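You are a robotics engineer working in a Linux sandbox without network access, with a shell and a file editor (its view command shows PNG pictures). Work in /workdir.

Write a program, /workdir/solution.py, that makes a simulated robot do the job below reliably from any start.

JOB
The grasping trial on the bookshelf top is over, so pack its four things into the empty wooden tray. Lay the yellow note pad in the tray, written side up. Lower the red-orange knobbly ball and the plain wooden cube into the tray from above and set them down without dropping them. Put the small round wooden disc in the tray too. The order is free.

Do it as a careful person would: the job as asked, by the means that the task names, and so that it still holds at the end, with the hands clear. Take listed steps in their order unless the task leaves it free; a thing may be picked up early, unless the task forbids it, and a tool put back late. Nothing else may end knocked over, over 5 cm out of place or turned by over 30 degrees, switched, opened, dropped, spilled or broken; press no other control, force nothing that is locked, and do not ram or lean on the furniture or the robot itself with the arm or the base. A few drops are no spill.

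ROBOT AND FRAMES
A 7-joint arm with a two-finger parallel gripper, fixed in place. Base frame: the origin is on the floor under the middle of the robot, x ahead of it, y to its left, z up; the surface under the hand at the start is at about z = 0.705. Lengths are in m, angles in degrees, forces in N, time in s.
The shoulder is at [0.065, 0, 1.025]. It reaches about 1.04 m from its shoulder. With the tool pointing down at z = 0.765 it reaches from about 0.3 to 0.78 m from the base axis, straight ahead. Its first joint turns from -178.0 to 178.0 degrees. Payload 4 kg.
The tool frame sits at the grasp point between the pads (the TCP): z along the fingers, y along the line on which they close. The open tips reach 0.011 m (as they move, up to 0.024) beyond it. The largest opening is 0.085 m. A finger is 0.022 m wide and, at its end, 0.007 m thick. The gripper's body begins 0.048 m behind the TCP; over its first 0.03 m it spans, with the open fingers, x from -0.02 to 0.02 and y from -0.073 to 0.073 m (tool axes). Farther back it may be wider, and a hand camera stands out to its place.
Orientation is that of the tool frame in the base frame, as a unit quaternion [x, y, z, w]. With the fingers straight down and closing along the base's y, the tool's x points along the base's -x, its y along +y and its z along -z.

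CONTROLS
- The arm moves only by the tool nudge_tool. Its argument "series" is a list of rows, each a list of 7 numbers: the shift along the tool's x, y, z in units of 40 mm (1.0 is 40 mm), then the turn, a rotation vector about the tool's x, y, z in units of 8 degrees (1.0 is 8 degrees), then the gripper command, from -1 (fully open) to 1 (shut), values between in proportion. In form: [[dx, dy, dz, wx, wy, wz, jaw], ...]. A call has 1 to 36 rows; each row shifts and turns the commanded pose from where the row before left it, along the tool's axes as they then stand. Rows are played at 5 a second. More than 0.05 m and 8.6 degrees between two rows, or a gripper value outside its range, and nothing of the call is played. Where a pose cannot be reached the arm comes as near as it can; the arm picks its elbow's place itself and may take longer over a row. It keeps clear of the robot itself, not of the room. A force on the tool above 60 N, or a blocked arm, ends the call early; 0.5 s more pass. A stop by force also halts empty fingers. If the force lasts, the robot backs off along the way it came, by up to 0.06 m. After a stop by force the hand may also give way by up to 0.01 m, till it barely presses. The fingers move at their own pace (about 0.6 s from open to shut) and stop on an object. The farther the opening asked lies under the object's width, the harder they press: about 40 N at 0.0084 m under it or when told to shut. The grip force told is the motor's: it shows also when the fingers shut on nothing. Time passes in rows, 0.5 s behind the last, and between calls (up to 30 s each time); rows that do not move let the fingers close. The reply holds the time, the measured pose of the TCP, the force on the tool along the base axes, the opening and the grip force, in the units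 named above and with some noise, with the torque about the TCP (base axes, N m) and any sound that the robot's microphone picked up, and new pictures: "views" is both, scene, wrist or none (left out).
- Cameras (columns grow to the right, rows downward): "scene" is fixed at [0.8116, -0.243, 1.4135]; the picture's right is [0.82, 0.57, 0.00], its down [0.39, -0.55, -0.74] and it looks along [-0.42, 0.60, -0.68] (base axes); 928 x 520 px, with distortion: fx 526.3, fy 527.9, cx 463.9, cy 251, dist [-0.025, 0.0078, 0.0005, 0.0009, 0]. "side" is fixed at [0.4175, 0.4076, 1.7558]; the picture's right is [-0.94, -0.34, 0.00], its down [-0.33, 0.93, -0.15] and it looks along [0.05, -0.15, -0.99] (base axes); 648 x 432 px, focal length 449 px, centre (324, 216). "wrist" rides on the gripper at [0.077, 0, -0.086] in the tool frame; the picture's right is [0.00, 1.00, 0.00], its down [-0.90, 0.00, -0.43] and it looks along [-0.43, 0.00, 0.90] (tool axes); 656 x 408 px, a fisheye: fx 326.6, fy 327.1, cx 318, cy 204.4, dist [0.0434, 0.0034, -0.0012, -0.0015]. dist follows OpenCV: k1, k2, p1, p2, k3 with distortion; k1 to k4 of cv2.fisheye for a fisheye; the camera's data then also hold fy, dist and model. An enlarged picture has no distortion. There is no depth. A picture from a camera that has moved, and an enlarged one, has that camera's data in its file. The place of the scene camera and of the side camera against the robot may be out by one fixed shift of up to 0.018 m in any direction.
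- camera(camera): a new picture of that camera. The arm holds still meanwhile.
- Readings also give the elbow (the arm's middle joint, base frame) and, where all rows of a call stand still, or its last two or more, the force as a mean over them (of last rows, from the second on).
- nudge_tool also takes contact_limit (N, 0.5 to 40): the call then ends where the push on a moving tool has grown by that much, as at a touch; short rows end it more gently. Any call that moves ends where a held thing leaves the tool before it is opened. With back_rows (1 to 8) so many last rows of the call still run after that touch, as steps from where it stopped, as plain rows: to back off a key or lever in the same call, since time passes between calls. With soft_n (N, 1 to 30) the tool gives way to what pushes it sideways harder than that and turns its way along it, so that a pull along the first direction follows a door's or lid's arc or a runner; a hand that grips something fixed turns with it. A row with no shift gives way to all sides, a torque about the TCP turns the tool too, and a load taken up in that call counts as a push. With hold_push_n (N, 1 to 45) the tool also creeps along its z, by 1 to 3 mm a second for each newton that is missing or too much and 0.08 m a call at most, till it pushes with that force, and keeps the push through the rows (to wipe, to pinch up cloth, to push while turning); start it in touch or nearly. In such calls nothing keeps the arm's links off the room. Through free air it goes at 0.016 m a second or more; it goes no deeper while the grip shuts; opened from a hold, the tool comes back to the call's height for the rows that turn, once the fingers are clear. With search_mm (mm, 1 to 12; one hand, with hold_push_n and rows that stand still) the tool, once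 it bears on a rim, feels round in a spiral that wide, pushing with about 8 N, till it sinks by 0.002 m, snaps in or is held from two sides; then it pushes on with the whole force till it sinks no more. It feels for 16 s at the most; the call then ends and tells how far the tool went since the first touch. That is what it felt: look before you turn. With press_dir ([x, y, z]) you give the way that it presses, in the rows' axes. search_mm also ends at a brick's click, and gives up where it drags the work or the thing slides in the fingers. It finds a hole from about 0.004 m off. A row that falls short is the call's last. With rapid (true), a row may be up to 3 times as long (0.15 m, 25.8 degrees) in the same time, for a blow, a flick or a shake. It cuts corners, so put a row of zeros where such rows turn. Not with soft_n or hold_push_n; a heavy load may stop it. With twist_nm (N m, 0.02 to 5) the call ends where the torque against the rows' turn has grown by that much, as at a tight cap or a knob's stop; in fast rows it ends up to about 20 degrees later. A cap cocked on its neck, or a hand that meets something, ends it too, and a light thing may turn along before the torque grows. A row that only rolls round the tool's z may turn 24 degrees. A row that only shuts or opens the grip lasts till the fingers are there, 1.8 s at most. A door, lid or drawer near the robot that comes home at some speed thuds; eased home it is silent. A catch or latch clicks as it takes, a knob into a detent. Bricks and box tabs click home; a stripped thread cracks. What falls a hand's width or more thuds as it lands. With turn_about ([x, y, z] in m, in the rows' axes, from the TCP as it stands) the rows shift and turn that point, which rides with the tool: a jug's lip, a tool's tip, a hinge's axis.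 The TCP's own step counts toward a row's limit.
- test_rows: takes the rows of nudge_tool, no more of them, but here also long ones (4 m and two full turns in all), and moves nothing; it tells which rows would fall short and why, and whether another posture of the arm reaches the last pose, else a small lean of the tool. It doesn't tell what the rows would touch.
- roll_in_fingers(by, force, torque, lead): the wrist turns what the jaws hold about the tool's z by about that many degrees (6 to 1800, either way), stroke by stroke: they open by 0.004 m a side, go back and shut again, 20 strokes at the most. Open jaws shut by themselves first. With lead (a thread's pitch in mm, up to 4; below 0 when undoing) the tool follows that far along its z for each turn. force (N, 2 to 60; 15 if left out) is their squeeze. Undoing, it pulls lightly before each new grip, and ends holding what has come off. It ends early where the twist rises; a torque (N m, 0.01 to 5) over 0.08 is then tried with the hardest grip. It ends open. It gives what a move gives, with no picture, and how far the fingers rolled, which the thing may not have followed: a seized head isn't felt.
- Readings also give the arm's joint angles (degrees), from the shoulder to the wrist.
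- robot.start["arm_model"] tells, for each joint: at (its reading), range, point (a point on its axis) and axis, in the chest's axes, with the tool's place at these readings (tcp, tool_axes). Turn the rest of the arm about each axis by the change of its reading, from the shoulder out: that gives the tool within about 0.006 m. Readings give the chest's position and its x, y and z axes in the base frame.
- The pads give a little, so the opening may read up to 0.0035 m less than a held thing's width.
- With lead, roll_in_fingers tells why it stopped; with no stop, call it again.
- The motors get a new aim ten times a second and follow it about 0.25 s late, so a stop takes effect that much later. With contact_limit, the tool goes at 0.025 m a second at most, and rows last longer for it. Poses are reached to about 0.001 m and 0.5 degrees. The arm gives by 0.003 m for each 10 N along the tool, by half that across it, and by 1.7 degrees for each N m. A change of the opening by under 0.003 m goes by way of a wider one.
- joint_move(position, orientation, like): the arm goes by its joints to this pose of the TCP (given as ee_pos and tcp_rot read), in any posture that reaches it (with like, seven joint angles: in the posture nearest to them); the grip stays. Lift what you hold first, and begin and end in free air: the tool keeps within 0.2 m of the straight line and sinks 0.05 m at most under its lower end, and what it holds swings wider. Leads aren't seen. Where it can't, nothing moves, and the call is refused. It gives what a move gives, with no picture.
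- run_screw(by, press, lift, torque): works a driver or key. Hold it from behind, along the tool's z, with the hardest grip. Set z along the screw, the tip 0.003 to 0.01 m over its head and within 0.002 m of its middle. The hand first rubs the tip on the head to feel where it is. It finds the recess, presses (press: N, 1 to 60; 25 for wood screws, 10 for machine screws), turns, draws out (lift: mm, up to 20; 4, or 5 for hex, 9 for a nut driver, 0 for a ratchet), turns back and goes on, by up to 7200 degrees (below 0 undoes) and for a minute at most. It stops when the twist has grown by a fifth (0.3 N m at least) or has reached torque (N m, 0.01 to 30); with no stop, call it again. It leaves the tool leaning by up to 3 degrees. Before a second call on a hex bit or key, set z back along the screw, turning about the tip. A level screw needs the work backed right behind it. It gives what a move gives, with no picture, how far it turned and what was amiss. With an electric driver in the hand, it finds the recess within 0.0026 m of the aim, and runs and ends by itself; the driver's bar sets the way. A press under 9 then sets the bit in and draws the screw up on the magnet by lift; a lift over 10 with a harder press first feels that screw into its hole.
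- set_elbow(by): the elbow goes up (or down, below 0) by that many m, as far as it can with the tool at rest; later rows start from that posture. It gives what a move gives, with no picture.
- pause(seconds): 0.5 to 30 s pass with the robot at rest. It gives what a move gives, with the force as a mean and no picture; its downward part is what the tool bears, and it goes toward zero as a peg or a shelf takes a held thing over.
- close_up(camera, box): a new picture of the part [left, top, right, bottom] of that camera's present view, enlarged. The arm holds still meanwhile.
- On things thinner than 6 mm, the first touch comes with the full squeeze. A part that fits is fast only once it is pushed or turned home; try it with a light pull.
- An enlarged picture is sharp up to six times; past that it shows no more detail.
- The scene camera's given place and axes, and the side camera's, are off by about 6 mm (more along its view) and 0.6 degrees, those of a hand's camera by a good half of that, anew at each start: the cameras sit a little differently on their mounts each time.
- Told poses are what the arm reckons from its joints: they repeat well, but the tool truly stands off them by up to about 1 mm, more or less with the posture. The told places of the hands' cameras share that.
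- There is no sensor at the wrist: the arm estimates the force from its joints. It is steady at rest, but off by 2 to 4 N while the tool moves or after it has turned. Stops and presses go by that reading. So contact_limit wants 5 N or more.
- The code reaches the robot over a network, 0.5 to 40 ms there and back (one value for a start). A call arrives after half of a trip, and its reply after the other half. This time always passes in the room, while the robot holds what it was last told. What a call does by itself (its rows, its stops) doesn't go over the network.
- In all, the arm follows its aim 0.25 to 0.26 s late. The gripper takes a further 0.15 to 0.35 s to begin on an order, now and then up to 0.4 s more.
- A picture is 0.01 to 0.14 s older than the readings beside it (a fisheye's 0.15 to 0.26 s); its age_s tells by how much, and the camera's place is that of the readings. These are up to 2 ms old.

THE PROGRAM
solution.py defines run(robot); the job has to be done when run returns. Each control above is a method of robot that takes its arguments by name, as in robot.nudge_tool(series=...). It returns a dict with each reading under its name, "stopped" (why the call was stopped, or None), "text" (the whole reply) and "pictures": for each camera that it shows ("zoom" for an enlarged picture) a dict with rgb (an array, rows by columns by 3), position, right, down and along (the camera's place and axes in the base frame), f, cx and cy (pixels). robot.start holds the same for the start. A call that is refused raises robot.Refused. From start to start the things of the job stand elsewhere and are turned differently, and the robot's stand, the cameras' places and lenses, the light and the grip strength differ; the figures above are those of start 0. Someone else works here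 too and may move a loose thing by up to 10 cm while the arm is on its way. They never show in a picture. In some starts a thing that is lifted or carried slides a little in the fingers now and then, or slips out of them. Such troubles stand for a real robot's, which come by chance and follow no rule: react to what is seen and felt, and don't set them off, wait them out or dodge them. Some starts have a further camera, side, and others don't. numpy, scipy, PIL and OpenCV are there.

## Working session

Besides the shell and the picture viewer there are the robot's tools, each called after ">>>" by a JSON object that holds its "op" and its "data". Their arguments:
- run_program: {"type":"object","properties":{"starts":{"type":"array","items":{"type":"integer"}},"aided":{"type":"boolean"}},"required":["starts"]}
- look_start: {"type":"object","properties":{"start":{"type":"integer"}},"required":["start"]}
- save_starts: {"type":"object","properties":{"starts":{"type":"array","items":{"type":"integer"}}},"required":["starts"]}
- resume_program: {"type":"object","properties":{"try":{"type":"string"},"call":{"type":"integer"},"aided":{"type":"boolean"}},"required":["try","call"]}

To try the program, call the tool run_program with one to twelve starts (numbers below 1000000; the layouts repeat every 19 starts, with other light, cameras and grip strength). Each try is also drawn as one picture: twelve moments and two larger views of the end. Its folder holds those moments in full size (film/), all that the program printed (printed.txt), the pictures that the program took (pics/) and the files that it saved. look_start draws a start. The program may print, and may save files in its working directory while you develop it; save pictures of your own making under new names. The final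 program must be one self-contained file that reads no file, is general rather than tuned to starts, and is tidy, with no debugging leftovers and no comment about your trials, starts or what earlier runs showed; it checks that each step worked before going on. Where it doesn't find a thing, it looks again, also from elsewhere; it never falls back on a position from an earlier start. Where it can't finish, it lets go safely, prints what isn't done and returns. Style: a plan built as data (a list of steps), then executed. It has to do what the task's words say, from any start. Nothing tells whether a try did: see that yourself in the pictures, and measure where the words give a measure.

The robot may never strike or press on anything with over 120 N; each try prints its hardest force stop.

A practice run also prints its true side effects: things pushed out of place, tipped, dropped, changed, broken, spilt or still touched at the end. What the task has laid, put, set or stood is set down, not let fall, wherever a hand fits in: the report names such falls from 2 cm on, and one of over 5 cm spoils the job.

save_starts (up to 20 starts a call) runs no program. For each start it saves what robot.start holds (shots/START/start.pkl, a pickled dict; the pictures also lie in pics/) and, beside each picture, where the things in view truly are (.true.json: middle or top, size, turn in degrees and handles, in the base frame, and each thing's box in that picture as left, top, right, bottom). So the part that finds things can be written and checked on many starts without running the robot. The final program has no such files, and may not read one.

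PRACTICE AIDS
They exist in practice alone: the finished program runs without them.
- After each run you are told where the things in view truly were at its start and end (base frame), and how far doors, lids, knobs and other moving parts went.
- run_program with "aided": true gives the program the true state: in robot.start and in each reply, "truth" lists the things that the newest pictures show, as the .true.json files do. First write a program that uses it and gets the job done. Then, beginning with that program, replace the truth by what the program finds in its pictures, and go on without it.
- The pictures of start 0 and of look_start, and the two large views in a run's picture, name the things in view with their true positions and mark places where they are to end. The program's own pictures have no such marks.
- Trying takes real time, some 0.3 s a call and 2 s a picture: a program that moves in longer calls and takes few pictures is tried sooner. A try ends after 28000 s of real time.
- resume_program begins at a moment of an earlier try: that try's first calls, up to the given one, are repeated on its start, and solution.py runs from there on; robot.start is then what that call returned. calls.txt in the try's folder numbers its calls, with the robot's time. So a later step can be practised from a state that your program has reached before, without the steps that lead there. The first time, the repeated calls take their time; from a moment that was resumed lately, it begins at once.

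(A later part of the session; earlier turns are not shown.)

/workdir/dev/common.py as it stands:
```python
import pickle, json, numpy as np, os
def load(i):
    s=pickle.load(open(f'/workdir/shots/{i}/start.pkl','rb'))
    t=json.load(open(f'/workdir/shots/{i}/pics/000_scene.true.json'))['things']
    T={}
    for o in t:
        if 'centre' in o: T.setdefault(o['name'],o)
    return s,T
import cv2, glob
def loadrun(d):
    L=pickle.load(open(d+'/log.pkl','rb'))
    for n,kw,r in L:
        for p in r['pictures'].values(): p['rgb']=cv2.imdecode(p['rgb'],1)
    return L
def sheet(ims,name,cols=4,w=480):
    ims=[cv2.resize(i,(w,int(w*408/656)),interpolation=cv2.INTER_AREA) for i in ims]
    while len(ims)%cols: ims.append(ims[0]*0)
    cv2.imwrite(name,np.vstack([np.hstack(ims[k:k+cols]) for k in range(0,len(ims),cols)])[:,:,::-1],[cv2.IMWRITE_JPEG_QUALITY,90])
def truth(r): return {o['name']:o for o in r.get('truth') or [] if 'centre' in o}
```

View /workdir/dev/v1.jpg

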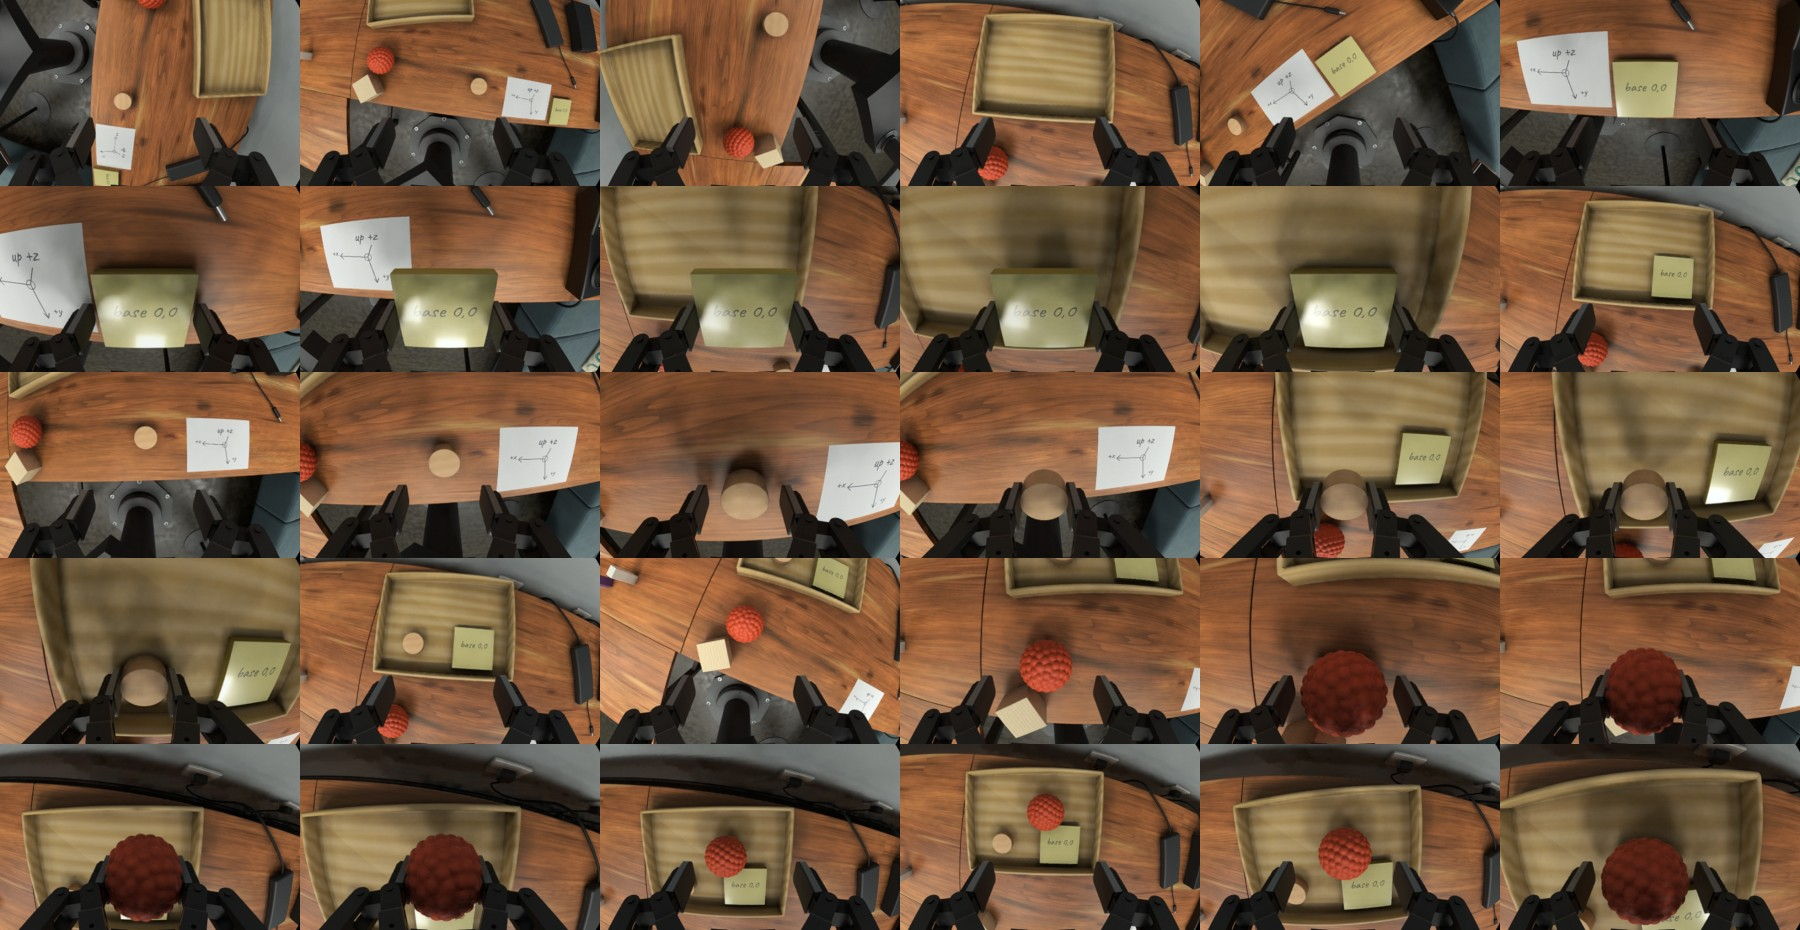

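>>> {"op": "run_program", "data": {"starts": [2,3,4,9,10,13,14,16,17], "aided": true}}

```text
start 2: the program ran to its end; ended at 116 s after 53 calls; force stops 0; side effects: none; picture: runs/007_start2/film.png
truly, at the start (base frame, m): note pad middle [0.677, -0.008, 0.71], turned -128.0 degrees; block tray top [0.466, 0.551, 0.71], turned -45.0 degrees; knobbly ball middle [0.277, 0.46, 0.736]; wooden cube middle [0.414, 0.23, 0.73], turned -45.0 degrees; wooden disc middle [0.498, 0.322, 0.716], turned 122.0 degrees; block tray middle [0.466, 0.551, 0.722], turned -45.0 degrees; axis sketch middle [0.516, 0.159, 0.705], its own corners [[0.43, 0.172, 0.705], [0.531, 0.073, 0.705], [0.602, 0.147, 0.705], [0.501, 0.245, 0.705]], 100% lying open
truly, at the end (base frame, m): note pad middle [0.476, 0.482, 0.716], turned -45.0 degrees; block tray top [0.466, 0.551, 0.71], turned -45.0 degrees; knobbly ball middle [0.537, 0.542, 0.742]; wooden cube middle [0.456, 0.619, 0.736], turned -45.0 degrees; wooden disc middle [0.397, 0.56, 0.722], turned 128.0 degrees; block tray middle [0.466, 0.551, 0.722], turned -45.0 degrees; power adapter middle [0.696, 0.296, 0.716], turned -19.0 degrees; square peg middle [0.077, 0.586, 0.742], turned -55.0 degrees; axis sketch middle [0.516, 0.159, 0.705], its own corners [[0.43, 0.172, 0.705], [0.531, 0.073, 0.705], [0.602, 0.147, 0.705], [0.501, 0.245, 0.705]], 100% lying open; marker cap middle [0.672, 0.567, 1.217], turned 45.0 degrees; board marker middle [0.668, 0.604, 1.217], turned -135.0 degrees; power adapter cord middle [0.727, 0.513, 0.584]; marker cap middle [0.705, 0.568, 1.217], turned -135.0 degrees; board marker middle [0.714, 0.525, 1.217], turned 45.0 degrees
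truly, parts that move: supply power button slides from 0 (shut) to 2 (open) mm: -0 at the start, -0 to -0 on the way, -0 at the end; joystick turns from -20 (shut) to 20 (open) degrees: -0 at the start, -0 to -0 on the way, -0 at the end; controller power button slides from 0 (shut) to 2 (open) mm: -0 at the start, -0 to -0 on the way, -0 at the end; controller auto button slides from 0 (shut) to 2 (open) mm: -0 at the start, -0 to -0 on the way, -0 at the end; controller zero button slides from 0 (shut) to 2 (open) mm: -0 at the start, -0 to -0 on the way, -0 at the end
cpu 1.3

start 3: the program ran to its end; ended at 121 s after 53 calls; force stops 0; side effects: none; picture: runs/007_start3/film.png
truly, at the start (base frame, m): note pad middle [0.576, 0.059, 0.71], turned -37.0 degrees; block tray top [0.413, 0.638, 0.71], turned 112.0 degrees; knobbly ball middle [0.242, 0.495, 0.736]; wooden cube middle [0.355, 0.291, 0.73], turned 103.0 degrees; wooden disc middle [0.527, 0.374, 0.716], turned -155.0 degrees; block tray middle [0.413, 0.638, 0.722], turned 112.0 degrees; axis sketch middle [0.481, 0.195, 0.705], its own corners [[0.394, 0.207, 0.705], [0.496, 0.109, 0.705], [0.567, 0.182, 0.705], [0.466, 0.281, 0.705]], 100% lying open; power adapter middle [0.661, 0.331, 0.716], turned -19.0 degrees; adapter lead middle [0.647, 0.208, 0.71]; barrel plug middle [0.643, 0.137, 0.71], turned -94.0 degrees; marker cap middle [0.637, 0.602, 1.217], turned 45.0 degrees; board marker middle [0.678, 0.561, 1.217], turned 45.0 degrees; book middle [0.468, 0.258, 0.568], turned -50.0 degrees; board marker middle [0.633, 0.64, 1.217], turned -135.0 degrees; power supply box middle [0.765, 0.257, 0.731], turned -33.0 degrees; book middle [0.448, 0.263, 0.548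], turned -45.0 degrees
truly, at the end (base frame, m): note pad middle [0.396, 0.57, 0.716], turned -68.0 degrees; block tray top [0.413, 0.638, 0.71], turned 112.0 degrees; knobbly ball middle [0.353, 0.675, 0.742]; wooden cube middle [0.43, 0.705, 0.736], turned 112.0 degrees; wooden disc middle [0.473, 0.603, 0.722], turned -174.0 degrees; block tray middle [0.413, 0.638, 0.722], turned 112.0 degrees; square peg middle [0.052, 0.683, 0.742], turned -55.0 degrees; board marker middle [0.502, 0.754, 1.217], turned 45.0 degrees; marker cap middle [0.46, 0.795, 1.217], turned 45.0 degrees; power adapter middle [0.661, 0.331, 0.716], turned -19.0 degrees; board marker middle [0.633, 0.64, 1.217], turned -135.0 degrees; marker cap middle [0.637, 0.602, 1.217], turned 45.0 degrees; axis sketch middle [0.481, 0.195, 0.705], its own corners [[0.394, 0.207, 0.705], [0.496, 0.109, 0.705], [0.567, 0.182, 0.705], [0.466, 0.281, 0.705]], 100% lying open; book middle [0.273, 0.454, 0.484], turned -45.0 degrees; power adapter cord middle [0.691, 0.549, 0.584]; board marker middle [0.678, 0.561, 1.217], turned 45.0 degrees
truly, parts that move: joystick turns from -20 (shut) to 20 (open) degrees: -0 at the start, -0 to -0 on the way, -0 at the end; controller power button slides from 0 (shut) to 2 (open) mm: -0 at the start, -0 to -0 on the way, -0 at the end; controller auto button slides from 0 (shut) to 2 (open) mm: -0 at the start, -0 to -0 on the way, -0 at the end; supply power button slides from 0 (shut) to 2 (open) mm: -0 at the start, -0 to -0 on the way, -0 at the end; controller zero button slides from 0 (shut) to 2 (open) mm: -0 at the start, -0 to -0 on the way, -0 at the end
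cpu 1.6

start 4: the program ran to its end; ended at 116 s after 53 calls; force stops 0; side effects: none; picture: runs/007_start4/film.png
truly, at the start (base frame, m): note pad middle [0.593, 0.081, 0.71], turned 135.0 degrees; block tray top [0.427, 0.61, 0.71], turned 54.0 degrees; knobbly ball middle [0.242, 0.495, 0.736]; wooden cube middle [0.336, 0.41, 0.73], turned 155.0 degrees; wooden disc middle [0.582, 0.451, 0.716], turned -163.0 degrees; block tray middle [0.427, 0.61, 0.722], turned 54.0 degrees; joystick middle [0.73, -0.039, 0.793], turned to -0.0 degrees (shut -20.0, open 20.0); barrel plug middle [0.643, 0.137, 0.71], turned -94.0 degrees; controller power button middle [0.756, 0.033, 0.751], slid to -0.0 (shut 0.0, open 0.002); axis sketch middle [0.481, 0.195, 0.705], its own corners [[0.394, 0.207, 0.705], [0.496, 0.109, 0.705], [0.567, 0.182, 0.705], [0.466, 0.281, 0.705]], 100% lying open; controller auto button middle [0.773, 0.021, 0.751], slid to -0.0 (shut 0.0, open 0.002); joystick controller middle [0.753, -0.007, 0.734], turned -36.0 degrees; adapter lead middle [0.647, 0.208, 0.71]; controller zero button middle [0.789, 0.009, 0.751], slid to -0.0 (shut 0.0, open 0.002); power supply box middle [0.765, 0.257, 0.731], turned -33.0 degrees; power adapter middle [0.661, 0.331, 0.716], turned -19.0 degrees
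truly, at the end (base frame, m): note pad middle [0.428, 0.54, 0.716], turned -126.0 degrees; block tray top [0.427, 0.61, 0.71], turned 54.0 degrees; knobbly ball middle [0.493, 0.614, 0.742]; wooden cube middle [0.436, 0.679, 0.736], turned 144.0 degrees; wooden disc middle [0.364, 0.581, 0.722], turned -149.0 degrees; block tray middle [0.427, 0.61, 0.722], turned 54.0 degrees; power adapter middle [0.661, 0.331, 0.716], turned -19.0 degrees; board marker middle [0.502, 0.754, 1.217], turned 45.0 degrees; axis sketch middle [0.481, 0.195, 0.705], its own corners [[0.394, 0.207, 0.705], [0.496, 0.109, 0.705], [0.567, 0.182, 0.705], [0.466, 0.281, 0.705]], 100% lying open; marker cap middle [0.637, 0.602, 1.217], turned 45.0 degrees; board marker middle [0.633, 0.64, 1.217], turned -135.0 degrees; marker cap middle [0.46, 0.795, 1.217], turned 45.0 degrees; marker cap middle [0.669, 0.604, 1.217], turned -135.0 degrees; power adapter cord middle [0.691, 0.549, 0.584]; board marker middle [0.678, 0.561, 1.217], turned 45.0 degrees
truly, parts that move: joystick turns from -20 (shut) to 20 (open) degrees: -0 at the start, -0 to -0 on the way, -0 at the end; controller power button slides from 0 (shut) to 2 (open) mm: -0 at the start, -0 to -0 on the way, -0 at the end; controller auto button slides from 0 (shut) to 2 (open) mm: -0 at the start, -0 to -0 on the way, -0 at the end; controller zero button slides from 0 (shut) to 2 (open) mm: -0 at the start, -0 to -0 on the way, -0 at the end; supply power button slides from 0 (shut) to 2 (open) mm: -0 at the start, -0 to -0 on the way, -0 at the end
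cpu 1.5

start 9: the program ran to its end; ended at 118 s after 53 calls; force stops 0; side effects: none; picture: runs/007_start9/film.png
truly, at the start (base frame, m): note pad middle [0.623, 0.026, 0.71], turned -52.0 degrees; block tray top [0.488, 0.588, 0.71], turned 136.0 degrees; knobbly ball middle [0.277, 0.46, 0.736]; wooden cube middle [0.561, 0.336, 0.73], turned -70.0 degrees; wooden disc middle [0.261, 0.349, 0.716], turned 91.0 degrees; block tray middle [0.488, 0.588, 0.722], turned 136.0 degrees; axis sketch middle [0.516, 0.159, 0.705], its own corners [[0.43, 0.172, 0.705], [0.531, 0.073, 0.705], [0.602, 0.147, 0.705], [0.501, 0.245, 0.705]], 100% lying open; barrel plug middle [0.678, 0.101, 0.71], turned -94.0 degrees; adapter lead middle [0.683, 0.172, 0.71]; joystick middle [0.765, -0.074, 0.793], turned to -0.0 degrees (shut -20.0, open 20.0)
truly, at the end (base frame, m): note pad middle [0.499, 0.52, 0.716], turned -44.0 degrees; block tray top [0.488, 0.588, 0.71], turned 136.0 degrees; knobbly ball middle [0.557, 0.581, 0.742]; wooden cube middle [0.475, 0.656, 0.736], turned -43.0 degrees; wooden disc middle [0.417, 0.596, 0.722], turned 77.0 degrees; block tray middle [0.488, 0.588, 0.722], turned 136.0 degrees; square peg middle [0.177, 0.558, 0.742], turned -55.0 degrees; square peg middle [0.099, 0.593, 0.742], turned -25.0 degrees; power adapter middle [0.696, 0.296, 0.716], turned -19.0 degrees; board marker middle [0.537, 0.719, 1.217], turned 45.0 degrees; marker cap middle [0.672, 0.567, 1.217], turned 45.0 degrees; board marker middle [0.668, 0.604, 1.217], turned -135.0 degrees; marker cap middle [0.496, 0.76, 1.217], turned 45.0 degrees; power adapter cord middle [0.727, 0.513, 0.584]; marker cap middle [0.705, 0.568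, 1.217], turned -135.0 degrees; axis sketch middle [0.516, 0.159, 0.705], its own corners [[0.43, 0.172, 0.705], [0.531, 0.073, 0.705], [0.602, 0.147, 0.705], [0.501, 0.245, 0.705]], 100% lying open
truly, parts that move: joystick turns from -20 (shut) to 20 (open) degrees: -0 at the start, -0 to -0 on the way, -0 at the end; controller power button slides from 0 (shut) to 2 (open) mm: -0 at the start, -0 to -0 on the way, -0 at the end; controller auto button slides from 0 (shut) to 2 (open) mm: -0 at the start, -0 to -0 on the way, -0 at the end; supply power button slides from 0 (shut) to 2 (open) mm: -0 at the start, -0 to -0 on the way, -0 at the end; controller zero button slides from 0 (shut) to 2 (open) mm: -0 at the start, -0 to -0 on the way, -0 at the end
cpu 1.3

start 10: the program ran to its end; ended at 118 s after 56 calls; force stops 0; side effects: none; picture: runs/007_start10/film.png
truly, at the start (base frame, m): note pad middle [0.558, 0.009, 0.71], turned -125.0 degrees; block tray top [0.35, 0.593, 0.71], turned 126.0 degrees; knobbly ball middle [0.207, 0.46, 0.736]; wooden cube middle [0.228, 0.351, 0.73], turned -36.0 degrees; wooden disc middle [0.399, 0.25, 0.716], turned 134.0 degrees; block tray middle [0.35, 0.593, 0.722], turned 126.0 degrees; axis sketch middle [0.445, 0.159, 0.705], its own corners [[0.359, 0.172, 0.705], [0.46, 0.073, 0.705], [0.532, 0.146, 0.705], [0.43, 0.245, 0.705]], 100% lying open; barrel plug middle [0.608, 0.101, 0.71], turned -94.0 degrees; adapter lead middle [0.612, 0.172, 0.71]; joystick middle [0.694, -0.074, 0.793], turned to -0.0 degrees (shut -20.0, open 20.0); controller power button middle [0.721, -0.003, 0.751], slid to -0.0 (shut 0.0, open 0.002); controller auto button middle [0.737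, -0.015, 0.751], slid to -0.0 (shut 0.0, open 0.002); power adapter middle [0.625, 0.296, 0.716], turned -19.0 degrees; joystick controller middle [0.718, -0.042, 0.734], turned -36.0 degrees; controller zero button middle [0.754, -0.026, 0.751], slid to -0.0 (shut 0.0, open 0.002)
truly, at the end (base frame, m): note pad middle [0.615, -0.015, 0.71], turned -126.0 degrees; block tray top [0.35, 0.593, 0.71], turned 126.0 degrees; knobbly ball middle [0.418, 0.573, 0.742]; wooden cube middle [0.351, 0.664, 0.736], turned -54.0 degrees; wooden disc middle [0.283, 0.613, 0.722], turned 131.0 degrees; block tray middle [0.35, 0.593, 0.722], turned 126.0 degrees; square peg middle [0.099, 0.679, 0.742], turned -55.0 degrees; square peg middle [0.021, 0.714, 0.742], turned -25.0 degrees; board marker middle [0.467, 0.719, 1.217], turned 45.0 degrees; marker cap middle [0.425, 0.76, 1.217], turned 45.0 degrees; power adapter middle [0.625, 0.296, 0.716], turned -19.0 degrees; axis sketch middle [0.445, 0.159, 0.705], its own corners [[0.359, 0.172, 0.705], [0.46, 0.073, 0.705], [0.532, 0.146, 0.705], [0.43, 0.245, 0.705]], 100% lying open; marker cap middle [0.601, 0.567, 1.217], turned 45.0 degrees; board marker middle [0.598, 0.604, 1.217], turned -135.0 degrees
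truly, parts that move: joystick turns from -20 (shut) to 20 (open) degrees: -0 at the start, -0 to 0.2 on the way, -0 at the end; controller power button slides from 0 (shut) to 2 (open) mm: -0 at the start, -0 to -0 on the way, -0 at the end; controller auto button slides from 0 (shut) to 2 (open) mm: -0 at the start, -0 to -0 on the way, -0 at the end; controller zero button slides from 0 (shut) to 2 (open) mm: -0 at the start, -0 to -0 on the way, -0 at the end; supply power button slides from 0 (shut) to 2 (open) mm: -0 at the start, -0 to -0 on the way, -0 at the end
cpu 1.4

start 13: the program ran to its end; ended at 131 s after 58 calls; force stops 0; side effects: none; picture: runs/007_start13/film.png
truly, at the start (base frame, m): note pad middle [0.641, 0.068, 0.71], turned 164.0 degrees; block tray top [0.421, 0.648, 0.71], turned 43.0 degrees; knobbly ball middle [0.277, 0.531, 0.736]; wooden cube middle [0.31, 0.436, 0.73], turned -85.0 degrees; wooden disc middle [0.393, 0.338, 0.716], turned -79.0 degrees; block tray middle [0.421, 0.648, 0.722], turned 43.0 degrees; square peg middle [0.047, 0.759, 0.742], turned -55.0 degrees; square peg middle [-0.03, 0.794, 0.742], turned -25.0 degrees
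truly, at the end (base frame, m): note pad middle [0.409, 0.58, 0.716], turned -137.0 degrees; block tray top [0.421, 0.648, 0.71], turned 43.0 degrees; knobbly ball middle [0.499, 0.654, 0.742]; wooden cube middle [0.443, 0.715, 0.736], turned -137.0 degrees; wooden disc middle [0.353, 0.632, 0.722], turned -87.0 degrees; block tray middle [0.421, 0.648, 0.722], turned 43.0 degrees; book middle [0.312, 0.494, 0.573], turned -45.0 degrees; book middle [0.315, 0.496, 0.556], turned -45.0 degrees; book middle [0.308, 0.491, 0.533], turned -46.0 degrees; book middle [0.306, 0.487, 0.505], turned -44.0 degrees; square peg middle [0.047, 0.759, 0.742], turned -55.0 degrees; power adapter middle [0.696, 0.367, 0.716], turned -19.0 degrees; axis sketch middle [0.516, 0.23, 0.705], its own corners [[0.43, 0.243, 0.705], [0.531, 0.144, 0.705], [0.602, 0.217, 0.705], [0.501, 0.316, 0.705]], 100% lying open; book middle [0.308, 0.489, 0.484], turned -45.0 degrees; marker cap middle [0.672, 0.637, 1.217], turned 45.0 degrees; board marker middle [0.669, 0.675, 1.217], turned -135.0 degrees
truly, parts that move: joystick turns from -20 (shut) to 20 (open) degrees: -0 at the start, -0 to -0 on the way, -0 at the end; controller power button slides from 0 (shut) to 2 (open) mm: -0 at the start, -0 to -0 on the way, -0 at the end; controller auto button slides from 0 (shut) to 2 (open) mm: -0 at the start, -0 to -0 on the way, -0 at the end; controller zero button slides from 0 (shut) to 2 (open) mm: -0 at the start, -0 to -0 on the way, -0 at the end; supply power button slides from 0 (shut) to 2 (open) mm: -0 at the start, -0 to -0 on the way, -0 at the end
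cpu 1.7

start 14: the program ran to its end; ended at 119 s after 53 calls; force stops 0; side effects: none; picture: runs/007_start14/film.png
truly, at the start (base frame, m): note pad middle [0.619, -0.033, 0.71], turned -159.0 degrees; block tray top [0.373, 0.587, 0.71], turned 45.0 degrees; knobbly ball middle [0.242, 0.425, 0.736]; wooden cube middle [0.174, 0.448, 0.73], turned -104.0 degrees; wooden disc middle [0.425, 0.325, 0.716], turned 171.0 degrees; block tray middle [0.373, 0.587, 0.722], turned 45.0 degrees; axis sketch middle [0.481, 0.124, 0.705], its own corners [[0.394, 0.137, 0.705], [0.496, 0.038, 0.705], [0.567, 0.111, 0.705], [0.466, 0.21, 0.705]], 100% lying open; adapter lead middle [0.647, 0.137, 0.71]; power adapter middle [0.661, 0.261, 0.716], turned -19.0 degrees; barrel plug middle [0.643, 0.066, 0.71], turned -94.0 degrees; power supply box middle [0.765, 0.186, 0.731], turned -33.0 degrees; controller power button middle [0.757, -0.038, 0.751], slid to -0.0 (shut 0.0, open 0.002); joystick middle [0.73, -0.11, 0.793], turned to -0.0 degrees (shut -20.0, open 20.0)
truly, at the end (base frame, m): note pad middle [0.364, 0.517, 0.716], turned 45.0 degrees; block tray top [0.373, 0.587, 0.71], turned 45.0 degrees; knobbly ball middle [0.448, 0.595, 0.742]; wooden cube middle [0.393, 0.653, 0.736], turned -135.0 degrees; wooden disc middle [0.307, 0.567, 0.722], turned 176.0 degrees; block tray middle [0.373, 0.587, 0.722], turned 45.0 degrees; square peg middle [0.027, 0.536, 0.742], turned -55.0 degrees; board marker middle [0.502, 0.683, 1.217], turned 45.0 degrees; marker cap middle [0.46, 0.725, 1.217], turned 45.0 degrees; square peg middle [-0.051, 0.571, 0.742], turned -25.0 degrees; board marker middle [0.633, 0.569, 1.217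], turned -135.0 degrees; marker cap middle [0.637, 0.532, 1.217], turned 45.0 degrees
truly, parts that move: controller power button slides from 0 (shut) to 2 (open) mm: -0 at the start, -0 to -0 on the way, -0 at the end; joystick turns from -20 (shut) to 20 (open) degrees: -0 at the start, -0 to -0 on the way, -0 at the end; controller auto button slides from 0 (shut) to 2 (open) mm: -0 at the start, -0 to -0 on the way, -0 at the end; controller zero button slides from 0 (shut) to 2 (open) mm: -0 at the start, -0 to -0 on the way, -0 at the end; supply power button slides from 0 (shut) to 2 (open) mm: -0 at the start, -0 to -0 on the way, -0 at the end
cpu 1.5

start 16: the program ran to its end; ended at 117 s after 53 calls; force stops 0; side effects: none; picture: runs/007_start16/film.png
truly, at the start (base frame, m): note pad middle [0.593, -0.022, 0.71], turned 162.0 degrees; block tray top [0.424, 0.54, 0.71], turned -57.0 degrees; knobbly ball middle [0.242, 0.425, 0.736]; wooden cube middle [0.305, 0.342, 0.73], turned 123.0 degrees; wooden disc middle [0.375, 0.289, 0.716], turned -129.0 degrees; block tray middle [0.424, 0.54, 0.722], turned -57.0 degrees; square peg middle [0.045, 0.62, 0.742], turned -55.0 degrees; square peg middle [-0.033, 0.655, 0.742], turned -25.0 degrees
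truly, at the end (base frame, m): note pad middle [0.421, 0.471, 0.716], turned 124.0 degrees; block tray top [0.424, 0.54, 0.71], turned -57.0 degrees; knobbly ball middle [0.489, 0.514, 0.742]; wooden cube middle [0.428, 0.609, 0.736], turned 123.0 degrees; wooden disc middle [0.357, 0.564, 0.722], turned -96.0 degrees; block tray middle [0.424, 0.54, 0.722], turned -57.0 degrees; power adapter middle [0.661, 0.26, 0.716], turned -19.0 degrees; square peg middle [0.045, 0.62, 0.742], turned -55.0 degrees; board marker middle [0.502, 0.683, 1.217], turned 45.0 degrees; axis sketch middle [0.481, 0.124, 0.705], its own corners [[0.394, 0.137, 0.705], [0.496, 0.038, 0.705], [0.567, 0.111, 0.705], [0.466, 0.21, 0.705]], 100% lying open; marker cap middle [0.637, 0.531, 1.217], turned 45.0 degrees; board marker middle [0.633, 0.569, 1.217], turned -135.0 degrees; power adapter cord middle [0.691, 0.478, 0.584]; marker cap middle [0.669, 0.533, 1.217], turned -135.0 degrees; board marker middle [0.678, 0.49, 1.217], turned 45.0 degrees
truly, parts that move: joystick turns from -20 (shut) to 20 (open) degrees: -0 at the start, -0 to -0 on the way, -0 at the end; controller power button slides from 0 (shut) to 2 (open) mm: -0 at the start, -0 to -0 on the way, -0 at the end; controller auto button slides from 0 (shut) to 2 (open) mm: -0 at the start, -0 to -0 on the way, -0 at the end; controller zero button slides from 0 (shut) to 2 (open) mm: -0 at the start, -0 to -0 on the way, -0 at the end; supply power button slides from 0 (shut) to 2 (open) mm: -0 at the start, -0 to -0 on the way, -0 at the end
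cpu 1.6

start 17: the program ran to its end; ended at 114 s after 53 calls; force stops 0; side effects: none; picture: runs/007_start17/film.png
truly, at the start (base frame, m): note pad middle [0.539, 0.047, 0.71], turned 124.0 degrees; block tray top [0.395, 0.551, 0.71], turned -45.0 degrees; knobbly ball middle [0.207, 0.46, 0.736]; wooden cube middle [0.165, 0.398, 0.73], turned -121.0 degrees; wooden disc middle [0.391, 0.248, 0.716], turned -92.0 degrees; block tray middle [0.395, 0.551, 0.722], turned -45.0 degrees; axis sketch middle [0.445, 0.159, 0.705], its own corners [[0.359, 0.172, 0.705], [0.46, 0.073, 0.705], [0.532, 0.146, 0.705], [0.43, 0.245, 0.705]], 100% lying open; adapter lead middle [0.612, 0.172, 0.71]; barrel plug middle [0.608, 0.101, 0.71], turned -94.0 degrees; power adapter middle [0.625, 0.296, 0.716], turned -19.0 degrees; power supply box middle [0.729, 0.222, 0.731], turned -33.0 degrees; controller power button middle [0.721, -0.003, 0.751], slid to -0.0 (shut 0.0, open 0.002); joystick middle [0.694, -0.074, 0.793], turned to -0.0 degrees (shut -20.0, open 20.0); controller auto button middle [0.737, -0.015, 0.751], slid to -0.0 (shut 0.0, open 0.002); controller zero button middle [0.754, -0.026, 0.751], slid to -0.0 (shut 0.0, open 0.002); joystick controller middle [0.718, -0.042, 0.734], turned -36.0 degrees
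truly, at the end (base frame, m): note pad middle [0.405, 0.482, 0.716], turned 135.0 degrees; block tray top [0.395, 0.551, 0.71], turned -45.0 degrees; knobbly ball middle [0.463, 0.542, 0.742]; wooden cube middle [0.384, 0.619, 0.736], turned -135.0 degrees; wooden disc middle [0.327, 0.562, 0.722], turned -87.0 degrees; block tray middle [0.395, 0.551, 0.722], turned -45.0 degrees; square peg middle [0.095, 0.569, 0.742], turned -55.0 degrees; power adapter middle [0.625, 0.296, 0.716], turned -19.0 degrees; square peg middle [0.017, 0.605, 0.742], turned -25.0 degrees; axis sketch middle [0.445, 0.159, 0.705], its own corners [[0.359, 0.172, 0.705], [0.46, 0.073, 0.705], [0.532, 0.146, 0.705], [0.43, 0.245, 0.705]], 100% lying open; board marker middle [0.467, 0.719, 1.217], turned 45.0 degrees; book middle [0.235, 0.417, 0.505], turned -44.0 degrees; marker cap middle [0.601, 0.567, 1.217], turned 45.0 degrees; board marker middle [0.598, 0.604, 1.217], turned -135.0 degrees; book middle [0.433, 0.222, 0.568], turned -50.0 degrees; marker cap middle [0.425, 0.76, 1.217], turned 45.0 degrees
truly, parts that move: controller power button slides from 0 (shut) to 2 (open) mm: -0 at the start, -0 to -0 on the way, -0 at the end; joystick turns from -20 (shut) to 20 (open) degrees: -0 at the start, -0 to -0 on the way, -0 at the end; controller auto button slides from 0 (shut) to 2 (open) mm: -0 at the start, -0 to -0 on the way, -0 at the end; controller zero button slides from 0 (shut) to 2 (open) mm: -0 at the start, -0 to -0 on the way, -0 at the end; supply power button slides from 0 (shut) to 2 (open) mm: -0 at the start, -0 to -0 on the way, -0 at the end
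cpu 1.4
```

```bash
cd /workdir; for d in runs/*; do [ -f $d/dbg.txt ] && { echo $d; grep "MOVED\|LOST\|extra\|stopped" $d/dbg.txt | grep -v "changed by as much" | cut -c1-260; grep grip $d/dbg.txt | awk '{printf "%s/%s ",$2,$3}'; echo; }; done
```

```text
runs/007_start10
MOVED late note pad [0.558 0.009 0.71 ] [0.615, -0.015, 0.71]
MOVED late note pad [ 0.615 -0.015  0.71 ] [0.615, -0.015, 0.71]
MOVED late note pad [ 0.615 -0.015  0.71 ] [0.615, -0.015, 0.71]
0.0386/27.2 0.0503/25.3 0.0499/26.9 
runs/007_start13
MOVED late note pad [0.641 0.068 0.71 ] [0.67, 0.075, 0.71]
  extra {'out of reach, approached as far as the arm can': 'row 13 (row 13: joint 4 at its end (1 is at the shoulder); short by 0.004 m and 1.0 degrees)'}
  extra {'out of reach, approached as far as the arm can': 'row 5 (row 5: joint 4 at its end (1 is at the shoulder); short by 0.01 m and 0.0 degrees)'}
0.076/31.9 0.0388/32.2 0.0489/30.4 0.05/31.9 
runs/007_start14
0.0759/40.3 0.0389/40.1 0.0459/39.4 0.0502/41.3 
runs/007_start16
0.076/42.8 0.0388/43.1 0.0467/35.8 0.0502/42.5 
runs/007_start17
0.076/38.6 0.0388/38.9 0.0477/34.9 0.05/38.6 
runs/007_start2
0.0762/21.3 0.0388/22.1 0.052/20.8 0.05/21.8 
runs/007_start3
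  extra {'out of reach, approached as far as the arm can': 'row 18 (row 18: joint 4 at its end (1 is at the shoulder); short by 0.007 m and 0.0 degrees)'}
  extra {'out of reach, approached as far as the arm can': 'row 5 (row 5: joint 4 at its end (1 is at the shoulder); short by 0.018 m and 0.0 degrees)'}
0.076/26.6 0.0388/26.7 0.05/26.2 0.05/26.9 
runs/007_start4
0.0759/32.7 0.0389/32.7 0.0485/30.9 0.0502/32.5 
runs/007_start9
0.0759/42.7 0.0387/42.9 0.0455/41.8 0.0499/42.4 
```

```bash
cd /workdir/dev; python3 -c "
from common import *
ims=[]
for s in (10,13):
  L=loadrun(f'../runs/007_start{s}')
  for n,k,r in L[5:17]:
    print(r['t'],r['ee_pos'],truth(r).get('note pad',{}).get('centre'),(r['stopped'] or '')[:30],r['contact_force'],list(r['pictures']))
    if 'wrist' in r['pictures'] and s==10: ims.append(r['pictures']['wrist']['rgb'])
sheet(ims[1:7],'v1.jpg',3,500)
"
```

```text
16.4 [0.3178, 0.5275, 0.8925] [0.558, 0.009, 0.71]  [3.1, 4.8, -3.3] ['wrist']
20.1 [0.5057, 0.0072, 0.8668] [0.558, 0.009, 0.71]  [4.1, 7.2, -3.6] ['wrist']
22.6 [0.5584, 0.0094, 0.7962] [0.558, 0.009, 0.71]  [2.3, 7.0, -2.3] ['wrist']
23.3 [0.5581, 0.0086, 0.7712] [0.583, -0.002, 0.71]  [3.0, 6.4, -3.3] []
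26.4 [0.5606, 0.0077, 0.7253] [0.615, -0.015, 0.71] stopped in row 13: the force o [-1.1, 1.0, 1.8] ['wrist']
27.7 [0.5607, 0.0073, 0.8249] [0.615, -0.015, 0.71]  [-1.0, 0.4, 0.2] []
30.2 [0.5639, -0.0138, 0.8668] [0.615, -0.015, 0.71]  [-0.6, 0.7, -0.7] ['wrist']
32.1 [0.6144, -0.015, 0.7957] [0.615, -0.015, 0.71]  [0.6, 0.5, -0.7] ['wrist']
32.8 [0.6156, -0.0144, 0.7716] [0.615, -0.015, 0.71]  [0.9, 0.7, -1.0] []
35.8 [0.617, -0.0153, 0.7282] [0.615, -0.015, 0.71] stopped in row 12: the force o [-0.9, 0.2, 2.2] ['wrist']
36.9 [0.6172, -0.0154, 0.8282] [0.615, -0.015, 0.71]  [-0.2, 0.4, 1.4] []
38.8 [0.5636, -0.0139, 0.8673] [0.615, -0.015, 0.71]  [0.6, -0.4, 0.7] ['wrist']
14.7 [0.3848, 0.5843, 0.8924] [0.641, 0.068, 0.71]  [-1.3, 0.9, -2.8] ['wrist']
18.7 [0.59, 0.0613, 0.8662] [0.641, 0.068, 0.71]  [-2.7, 2.1, -1.9] ['wrist']
21.4 [0.6412, 0.068, 0.7954] [0.641, 0.068, 0.71]  [-2.8, 0.8, -3.2] ['wrist']
22.3 [0.6406, 0.068, 0.7714] [0.67, 0.075, 0.71]  [-1.5, 1.3, -4.1] []
25.5 [0.6433, 0.0674, 0.725] [0.67, 0.075, 0.71]  [-1.9, -0.5, 6.9] ['wrist']
26.8 [0.6424, 0.0681, 0.8211] [0.669, 0.075, 0.71]  [0.0, 0.1, -1.0] []
29.5 [0.6171, 0.0683, 0.867] [0.669, 0.075, 0.71]  [-1.0, 1.5, -0.5] ['wrist']
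32.2 [0.6692, 0.0751, 0.7955] [0.669, 0.075, 0.71]  [-0.1, 1.1, 1.2] ['wrist']
33.0 [0.6693, 0.0753, 0.772] [0.669, 0.075, 0.71]  [-1.4, 0.9, -0.2] []
36.1 [0.6691, 0.0749, 0.7203] [0.669, 0.075, 0.71]  [0.2, -0.1, 0.7] ['wrist']
37.7 [0.6697, 0.0749, 0.721] [0.67, 0.075, 0.71]  [1.0, -0.6, 2.2] []
39.6 [0.6691, 0.0748, 0.8008] [0.669, 0.075, 0.79]  [0.8, -0.9, 0.3] ['wrist']
```

View /workdir/dev/v1.jpg

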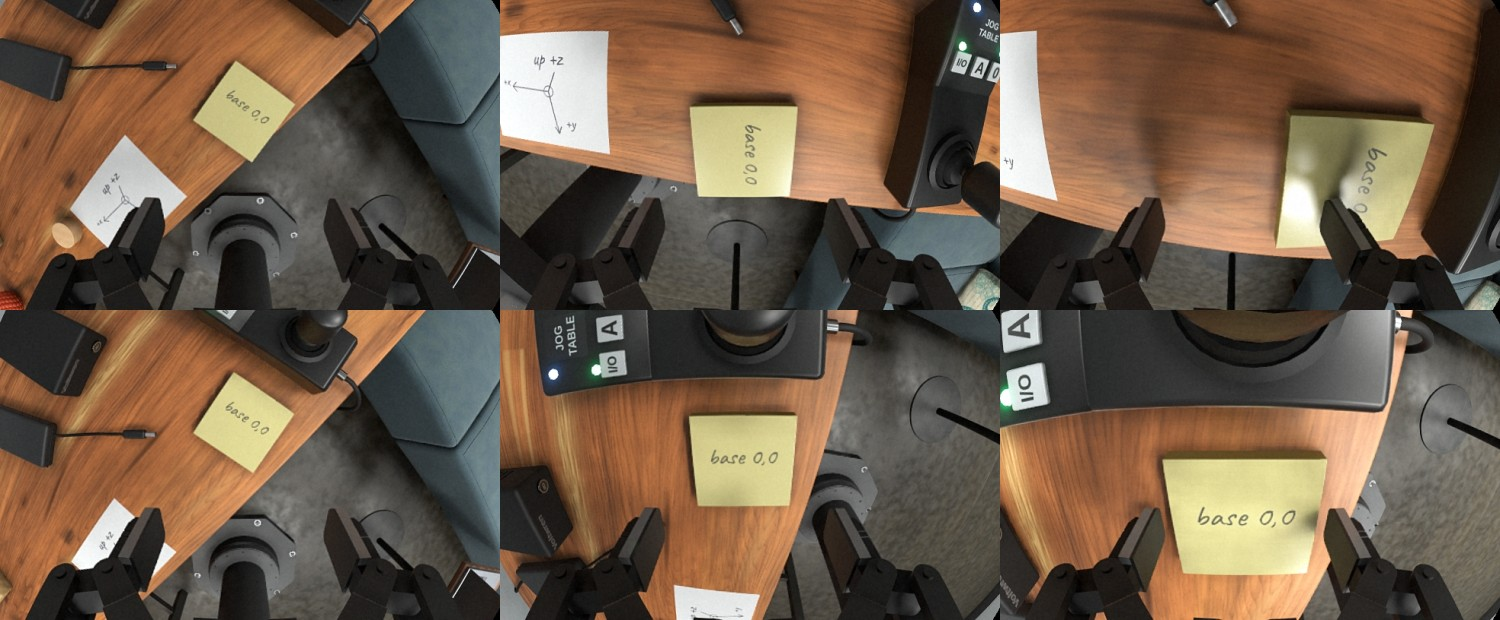

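```bash
cd /workdir/dev; cat > p1_head.py <<'E'
"""Pack the note pad, the disc, the cube and the ball into the wooden tray.

The fixed cameras tell roughly where things are. The hand camera, calibrated on the grain of the
shelf top, measures them by fitting their shapes to its pictures. Grasps and places are chosen with
a model of the hand, and every step is checked by sight and by feel before the next one begins.
"""
from dataclasses import dataclass, replace
from functools import cached_property
from itertools import combinations, product

import cv2
import numpy as np
from scipy import ndimage
from scipy.optimize import least_squares
from scipy.spatial.transform import Rotation
E
cat > tmpcam.py <<'E'
import numpy as np, cv2
from scipy import ndimage
class Cam:
    def __init__(s,p):
        s.p=p; s.o=np.array(p['position']); s.A=np.array([p['right'],p['down'],p['along']])
    def project(s,X):
        p=s.p; c=(np.asarray(X)-s.o)@s.A.T; d=p.get('dist',[0]*5)
        if p.get('model')=='fisheye':
            r=np.hypot(c[...,0],c[...,1])+1e-12; t=np.arctan2(r,c[...,2]); k=t*np.polyval([*d[3::-1],1],t*t)/r
            x,y=c[...,0]*k,c[...,1]*k
        else:
            x,y=c[...,0]/c[...,2],c[...,1]/c[...,2]; r=x*x+y*y; k=1+d[0]*r+d[1]*r*r
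            x,y=x*k+2*d[2]*x*y+d[3]*(r+2*x*x),y*k+d[2]*(r+2*y*y)+2*d[3]*x*y
        return np.stack([p['cx']+p['f']*x,p['cy']+p.get('fy',p['f'])*y],-1)
E
cat > stats.py <<'E'
from common import *; from tmpcam import *
from scipy.spatial.transform import Rotation as Rot
pics=[]
for i in os.listdir('../shots'):
    s,T=load(i)
    for c in ('scene','side'): pics.append((c,s['pictures'][c],T,None))
for d in sorted(glob.glob('../runs/00[67]*')):
    for n,k,r in loadrun(d)[1:]:
        if 'wrist' in r['pictures']: pics.append(('wristfar' if r['ee_pos'][2]>0.85 else 'wristmid' if r['ee_pos'][2]>0.78 and r['gripper_force']<5 else 'wristnear',r['pictures']['wrist'],truth(r),r))
res={}
for c,p,T,r in pics:
    cam=Cam(p); im=np.log(cv2.GaussianBlur(p['rgb'],(0,0),0.8).astype(np.float32)+4)
    F=np.stack([im[...,1],im[...,0]-im[...,1],im[...,1]-im[...,2]],-1)
    m=(F[...,1]>0.3)&(F[...,1]<0.85)&(F[...,2]>0.25)&(F[...,0]>3.8)
    if m.mean()<0.03: continue
    ref=np.median(F[m],0); res.setdefault((c,'table abs'),[]).append(ref)
    for n,h,rad in [('note pad',.0055,.025),('wooden cube',.025,.014),('wooden disc',.011,.008),('knobbly ball',0,.012),('block tray',-.012,.06)]:
        if n not in T: continue
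        g=np.linspace(-rad,rad,7); X=np.array([[x,y,h] for x in g for y in g])+T[n]['centre']
        uv=np.round(cam.project(X)).astype(int)
        H,W=F.shape[:2]
        if (uv<0).any() or (uv>=[W,H]).any(): continue
        if c[0]=='w' and (uv[:,1].max()>240 and abs(uv[:,0].mean()-318)>25): continue
        v=np.median(F[uv[:,1],uv[:,0]],0)
        res.setdefault((c,n),[]).append(v-ref); res.setdefault((c,n+' abs'),[]).append(v)
np.set_printoptions(precision=2,suppress=True,linewidth=200)
for k in sorted(res,key=lambda k:k[::-1]):
    v=np.array(res[k]); print(f'{k[1]:18}{k[0]:10}{len(v):4}',*[np.percentile(v[:,i],[3,50,97]) for i in range(3)])
E
python3 stats.py
```

```text
block tray        scene       80 [0.28 0.37 0.47] [-0.3  -0.29 -0.26] [-0.12 -0.09 -0.03]
block tray        side        80 [0.24 0.36 0.45] [-0.3  -0.27 -0.25] [-0.1  -0.06 -0.01]
block tray        wristfar    62 [0.12 0.39 0.45] [-0.28 -0.26 -0.22] [-0.07 -0.06 -0.03]
block tray        wristmid     2 [0.08 0.16 0.23] [-0.24 -0.23 -0.23] [-0.06 -0.06 -0.06]
block tray        wristnear    2 [-1.   -0.97 -0.93] [0.42 0.42 0.43] [-0.09 -0.07 -0.06]
block tray abs    scene       80 [4.69 4.95 5.11] [0.13 0.19 0.25] [0.34 0.41 0.45]
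block tray abs    side        80 [4.7  4.93 5.17] [0.12 0.18 0.25] [0.31 0.4  0.47]
block tray abs    wristfar    62 [4.72 5.03 5.26] [0.14 0.18 0.22] [0.33 0.4  0.45]
block tray abs    wristmid     2 [4.65 4.72 4.79] [0.18 0.18 0.18] [0.37 0.37 0.38]
block tray abs    wristnear    2 [3.5  3.55 3.61] [0.83 0.83 0.84] [0.35 0.36 0.37]
knobbly ball      scene       80 [-0.65 -0.27 -0.06] [0.38 0.46 0.55] [-0.15 -0.08  0.02]
knobbly ball      side        80 [-0.61 -0.28 -0.07] [0.4  0.46 0.53] [-0.12 -0.06  0.03]
knobbly ball      wristfar    66 [-0.54 -0.31 -0.17] [0.39 0.46 0.53] [-0.13 -0.06  0.  ]
knobbly ball      wristmid    18 [-0.65 -0.41 -0.29] [0.45 0.49 0.53] [-0.04 -0.01  0.01]
knobbly ball      wristnear   89 [-1.13 -0.96 -0.51] [0.44 0.48 0.57] [-0.11 -0.04  0.05]
knobbly ball abs  scene       80 [3.9  4.25 4.53] [0.83 0.93 1.02] [0.32 0.41 0.51]
knobbly ball abs  side        80 [3.9 4.3 4.6] [0.82 0.91 1.01] [0.31 0.39 0.5 ]
knobbly ball abs  wristfar    66 [4.04 4.36 4.71] [0.82 0.91 0.97] [0.32 0.4  0.46]
knobbly ball abs  wristmid    18 [4.03 4.2  4.5 ] [0.89 0.92 0.97] [0.35 0.42 0.47]
knobbly ball abs  wristnear   89 [3.4  3.66 4.07] [0.86 0.91 1.  ] [0.29 0.38 0.48]
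note pad          scene       80 [0.41 0.71 0.78] [-0.43 -0.42 -0.28] [-0.18 -0.12 -0.01]
note pad          side        80 [0.54 0.68 0.76] [-0.42 -0.4  -0.38] [-0.13 -0.09 -0.04]
note pad          wristfar    53 [0.4  0.59 0.75] [-0.44 -0.39 -0.35] [-0.21 -0.08 -0.05]
note pad          wristmid    30 [0.43 0.65 0.73] [-0.43 -0.41 -0.36] [-0.18 -0.09 -0.  ]
note pad          wristnear   91 [-1.38  0.52  0.92] [-0.43 -0.38  0.47] [-0.22 -0.1   0.03]
note pad abs      scene       80 [4.87 5.25 5.43] [0.01 0.06 0.22] [0.23 0.37 0.44]
note pad abs      side        80 [5.06 5.24 5.48] [-0.01  0.06  0.13] [0.29 0.37 0.44]
note pad abs      wristfar    53 [5.08 5.27 5.53] [0.01 0.04 0.08] [0.24 0.37 0.43]
note pad abs      wristmid    30 [5.01 5.29 5.46] [0.02 0.05 0.09] [0.26 0.35 0.45]
note pad abs      wristnear   91 [3.19 5.21 5.52] [0.02 0.06 0.89] [0.17 0.32 0.44]
table abs         scene       80 [4.32 4.56 4.74] [0.42 0.47 0.54] [0.41 0.49 0.56]
table abs         side        80 [4.37 4.56 4.8 ] [0.39 0.46 0.53] [0.38 0.46 0.54]
table abs         wristfar   158 [4.49 4.67 4.91] [0.41 0.45 0.49] [0.39 0.46 0.55]
table abs         wristmid    57 [4.47 4.65 4.9 ] [0.41 0.45 0.49] [0.36 0.44 0.52]
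table abs         wristnear  258 [4.34 4.63 4.92] [0.37 0.43 0.49] [0.35 0.42 0.5 ]
wooden cube       scene       80 [0.04 0.68 0.77] [-0.38 -0.36 -0.02] [-0.29 -0.27 -0.01]
wooden cube       side        80 [0.58 0.67 0.75] [-0.37 -0.35 -0.32] [-0.28 -0.23 -0.18]
wooden cube       wristfar    56 [0.46 0.66 0.77] [-0.44 -0.36 -0.31] [-0.34 -0.24 -0.2 ]
wooden cube       wristmid    14 [0.54 0.66 0.74] [-0.43 -0.36 -0.33] [-0.31 -0.25 -0.2 ]
wooden cube       wristnear   63 [-0.36 -0.2   0.55] [-0.36 -0.33 -0.28] [-0.24 -0.2  -0.16]
wooden cube abs   scene       80 [4.48 5.22 5.45] [0.07 0.12 0.45] [0.16 0.23 0.48]
wooden cube abs   side        80 [5.07 5.23 5.47] [0.04 0.11 0.19] [0.15 0.22 0.29]
wooden cube abs   wristfar    56 [5.1  5.35 5.53] [0.02 0.09 0.14] [0.16 0.22 0.25]
wooden cube abs   wristmid    14 [5.1  5.34 5.55] [0.   0.08 0.13] [0.16 0.21 0.24]
wooden cube abs   wristnear   63 [4.19 4.47 5.2 ] [0.07 0.11 0.15] [0.17 0.23 0.32]
wooden disc       scene       80 [-0.27  0.48  0.64] [-0.26 -0.23  0.01] [-0.2  -0.16  0.03]
wooden disc       side        80 [-0.05  0.49  0.61] [-0.25 -0.23 -0.04] [-0.19 -0.14 -0.02]
wooden disc       wristfar    85 [0.42 0.53 0.6 ] [-0.34 -0.24 -0.21] [-0.22 -0.15 -0.12]
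wooden disc       wristmid    16 [0.29 0.52 0.64] [-0.31 -0.23 -0.2 ] [-0.19 -0.13 -0.07]
wooden disc       wristnear   81 [-0.14  0.29  0.73] [-0.32 -0.23 -0.15] [-0.2  -0.15 -0.08]
wooden disc abs   scene       80 [4.21 4.96 5.26] [0.18 0.25 0.5 ] [0.27 0.35 0.55]
wooden disc abs   side        80 [4.54 5.06 5.29] [0.15 0.23 0.43] [0.23 0.32 0.45]
wooden disc abs   wristfar    85 [5.01 5.21 5.46] [0.09 0.2  0.26] [0.24 0.31 0.35]
wooden disc abs   wristmid    16 [4.98 5.18 5.44] [0.11 0.2  0.26] [0.23 0.28 0.35]
wooden disc abs   wristnear   81 [4.57 5.   5.25] [0.11 0.2  0.25] [0.2  0.27 0.35]
```

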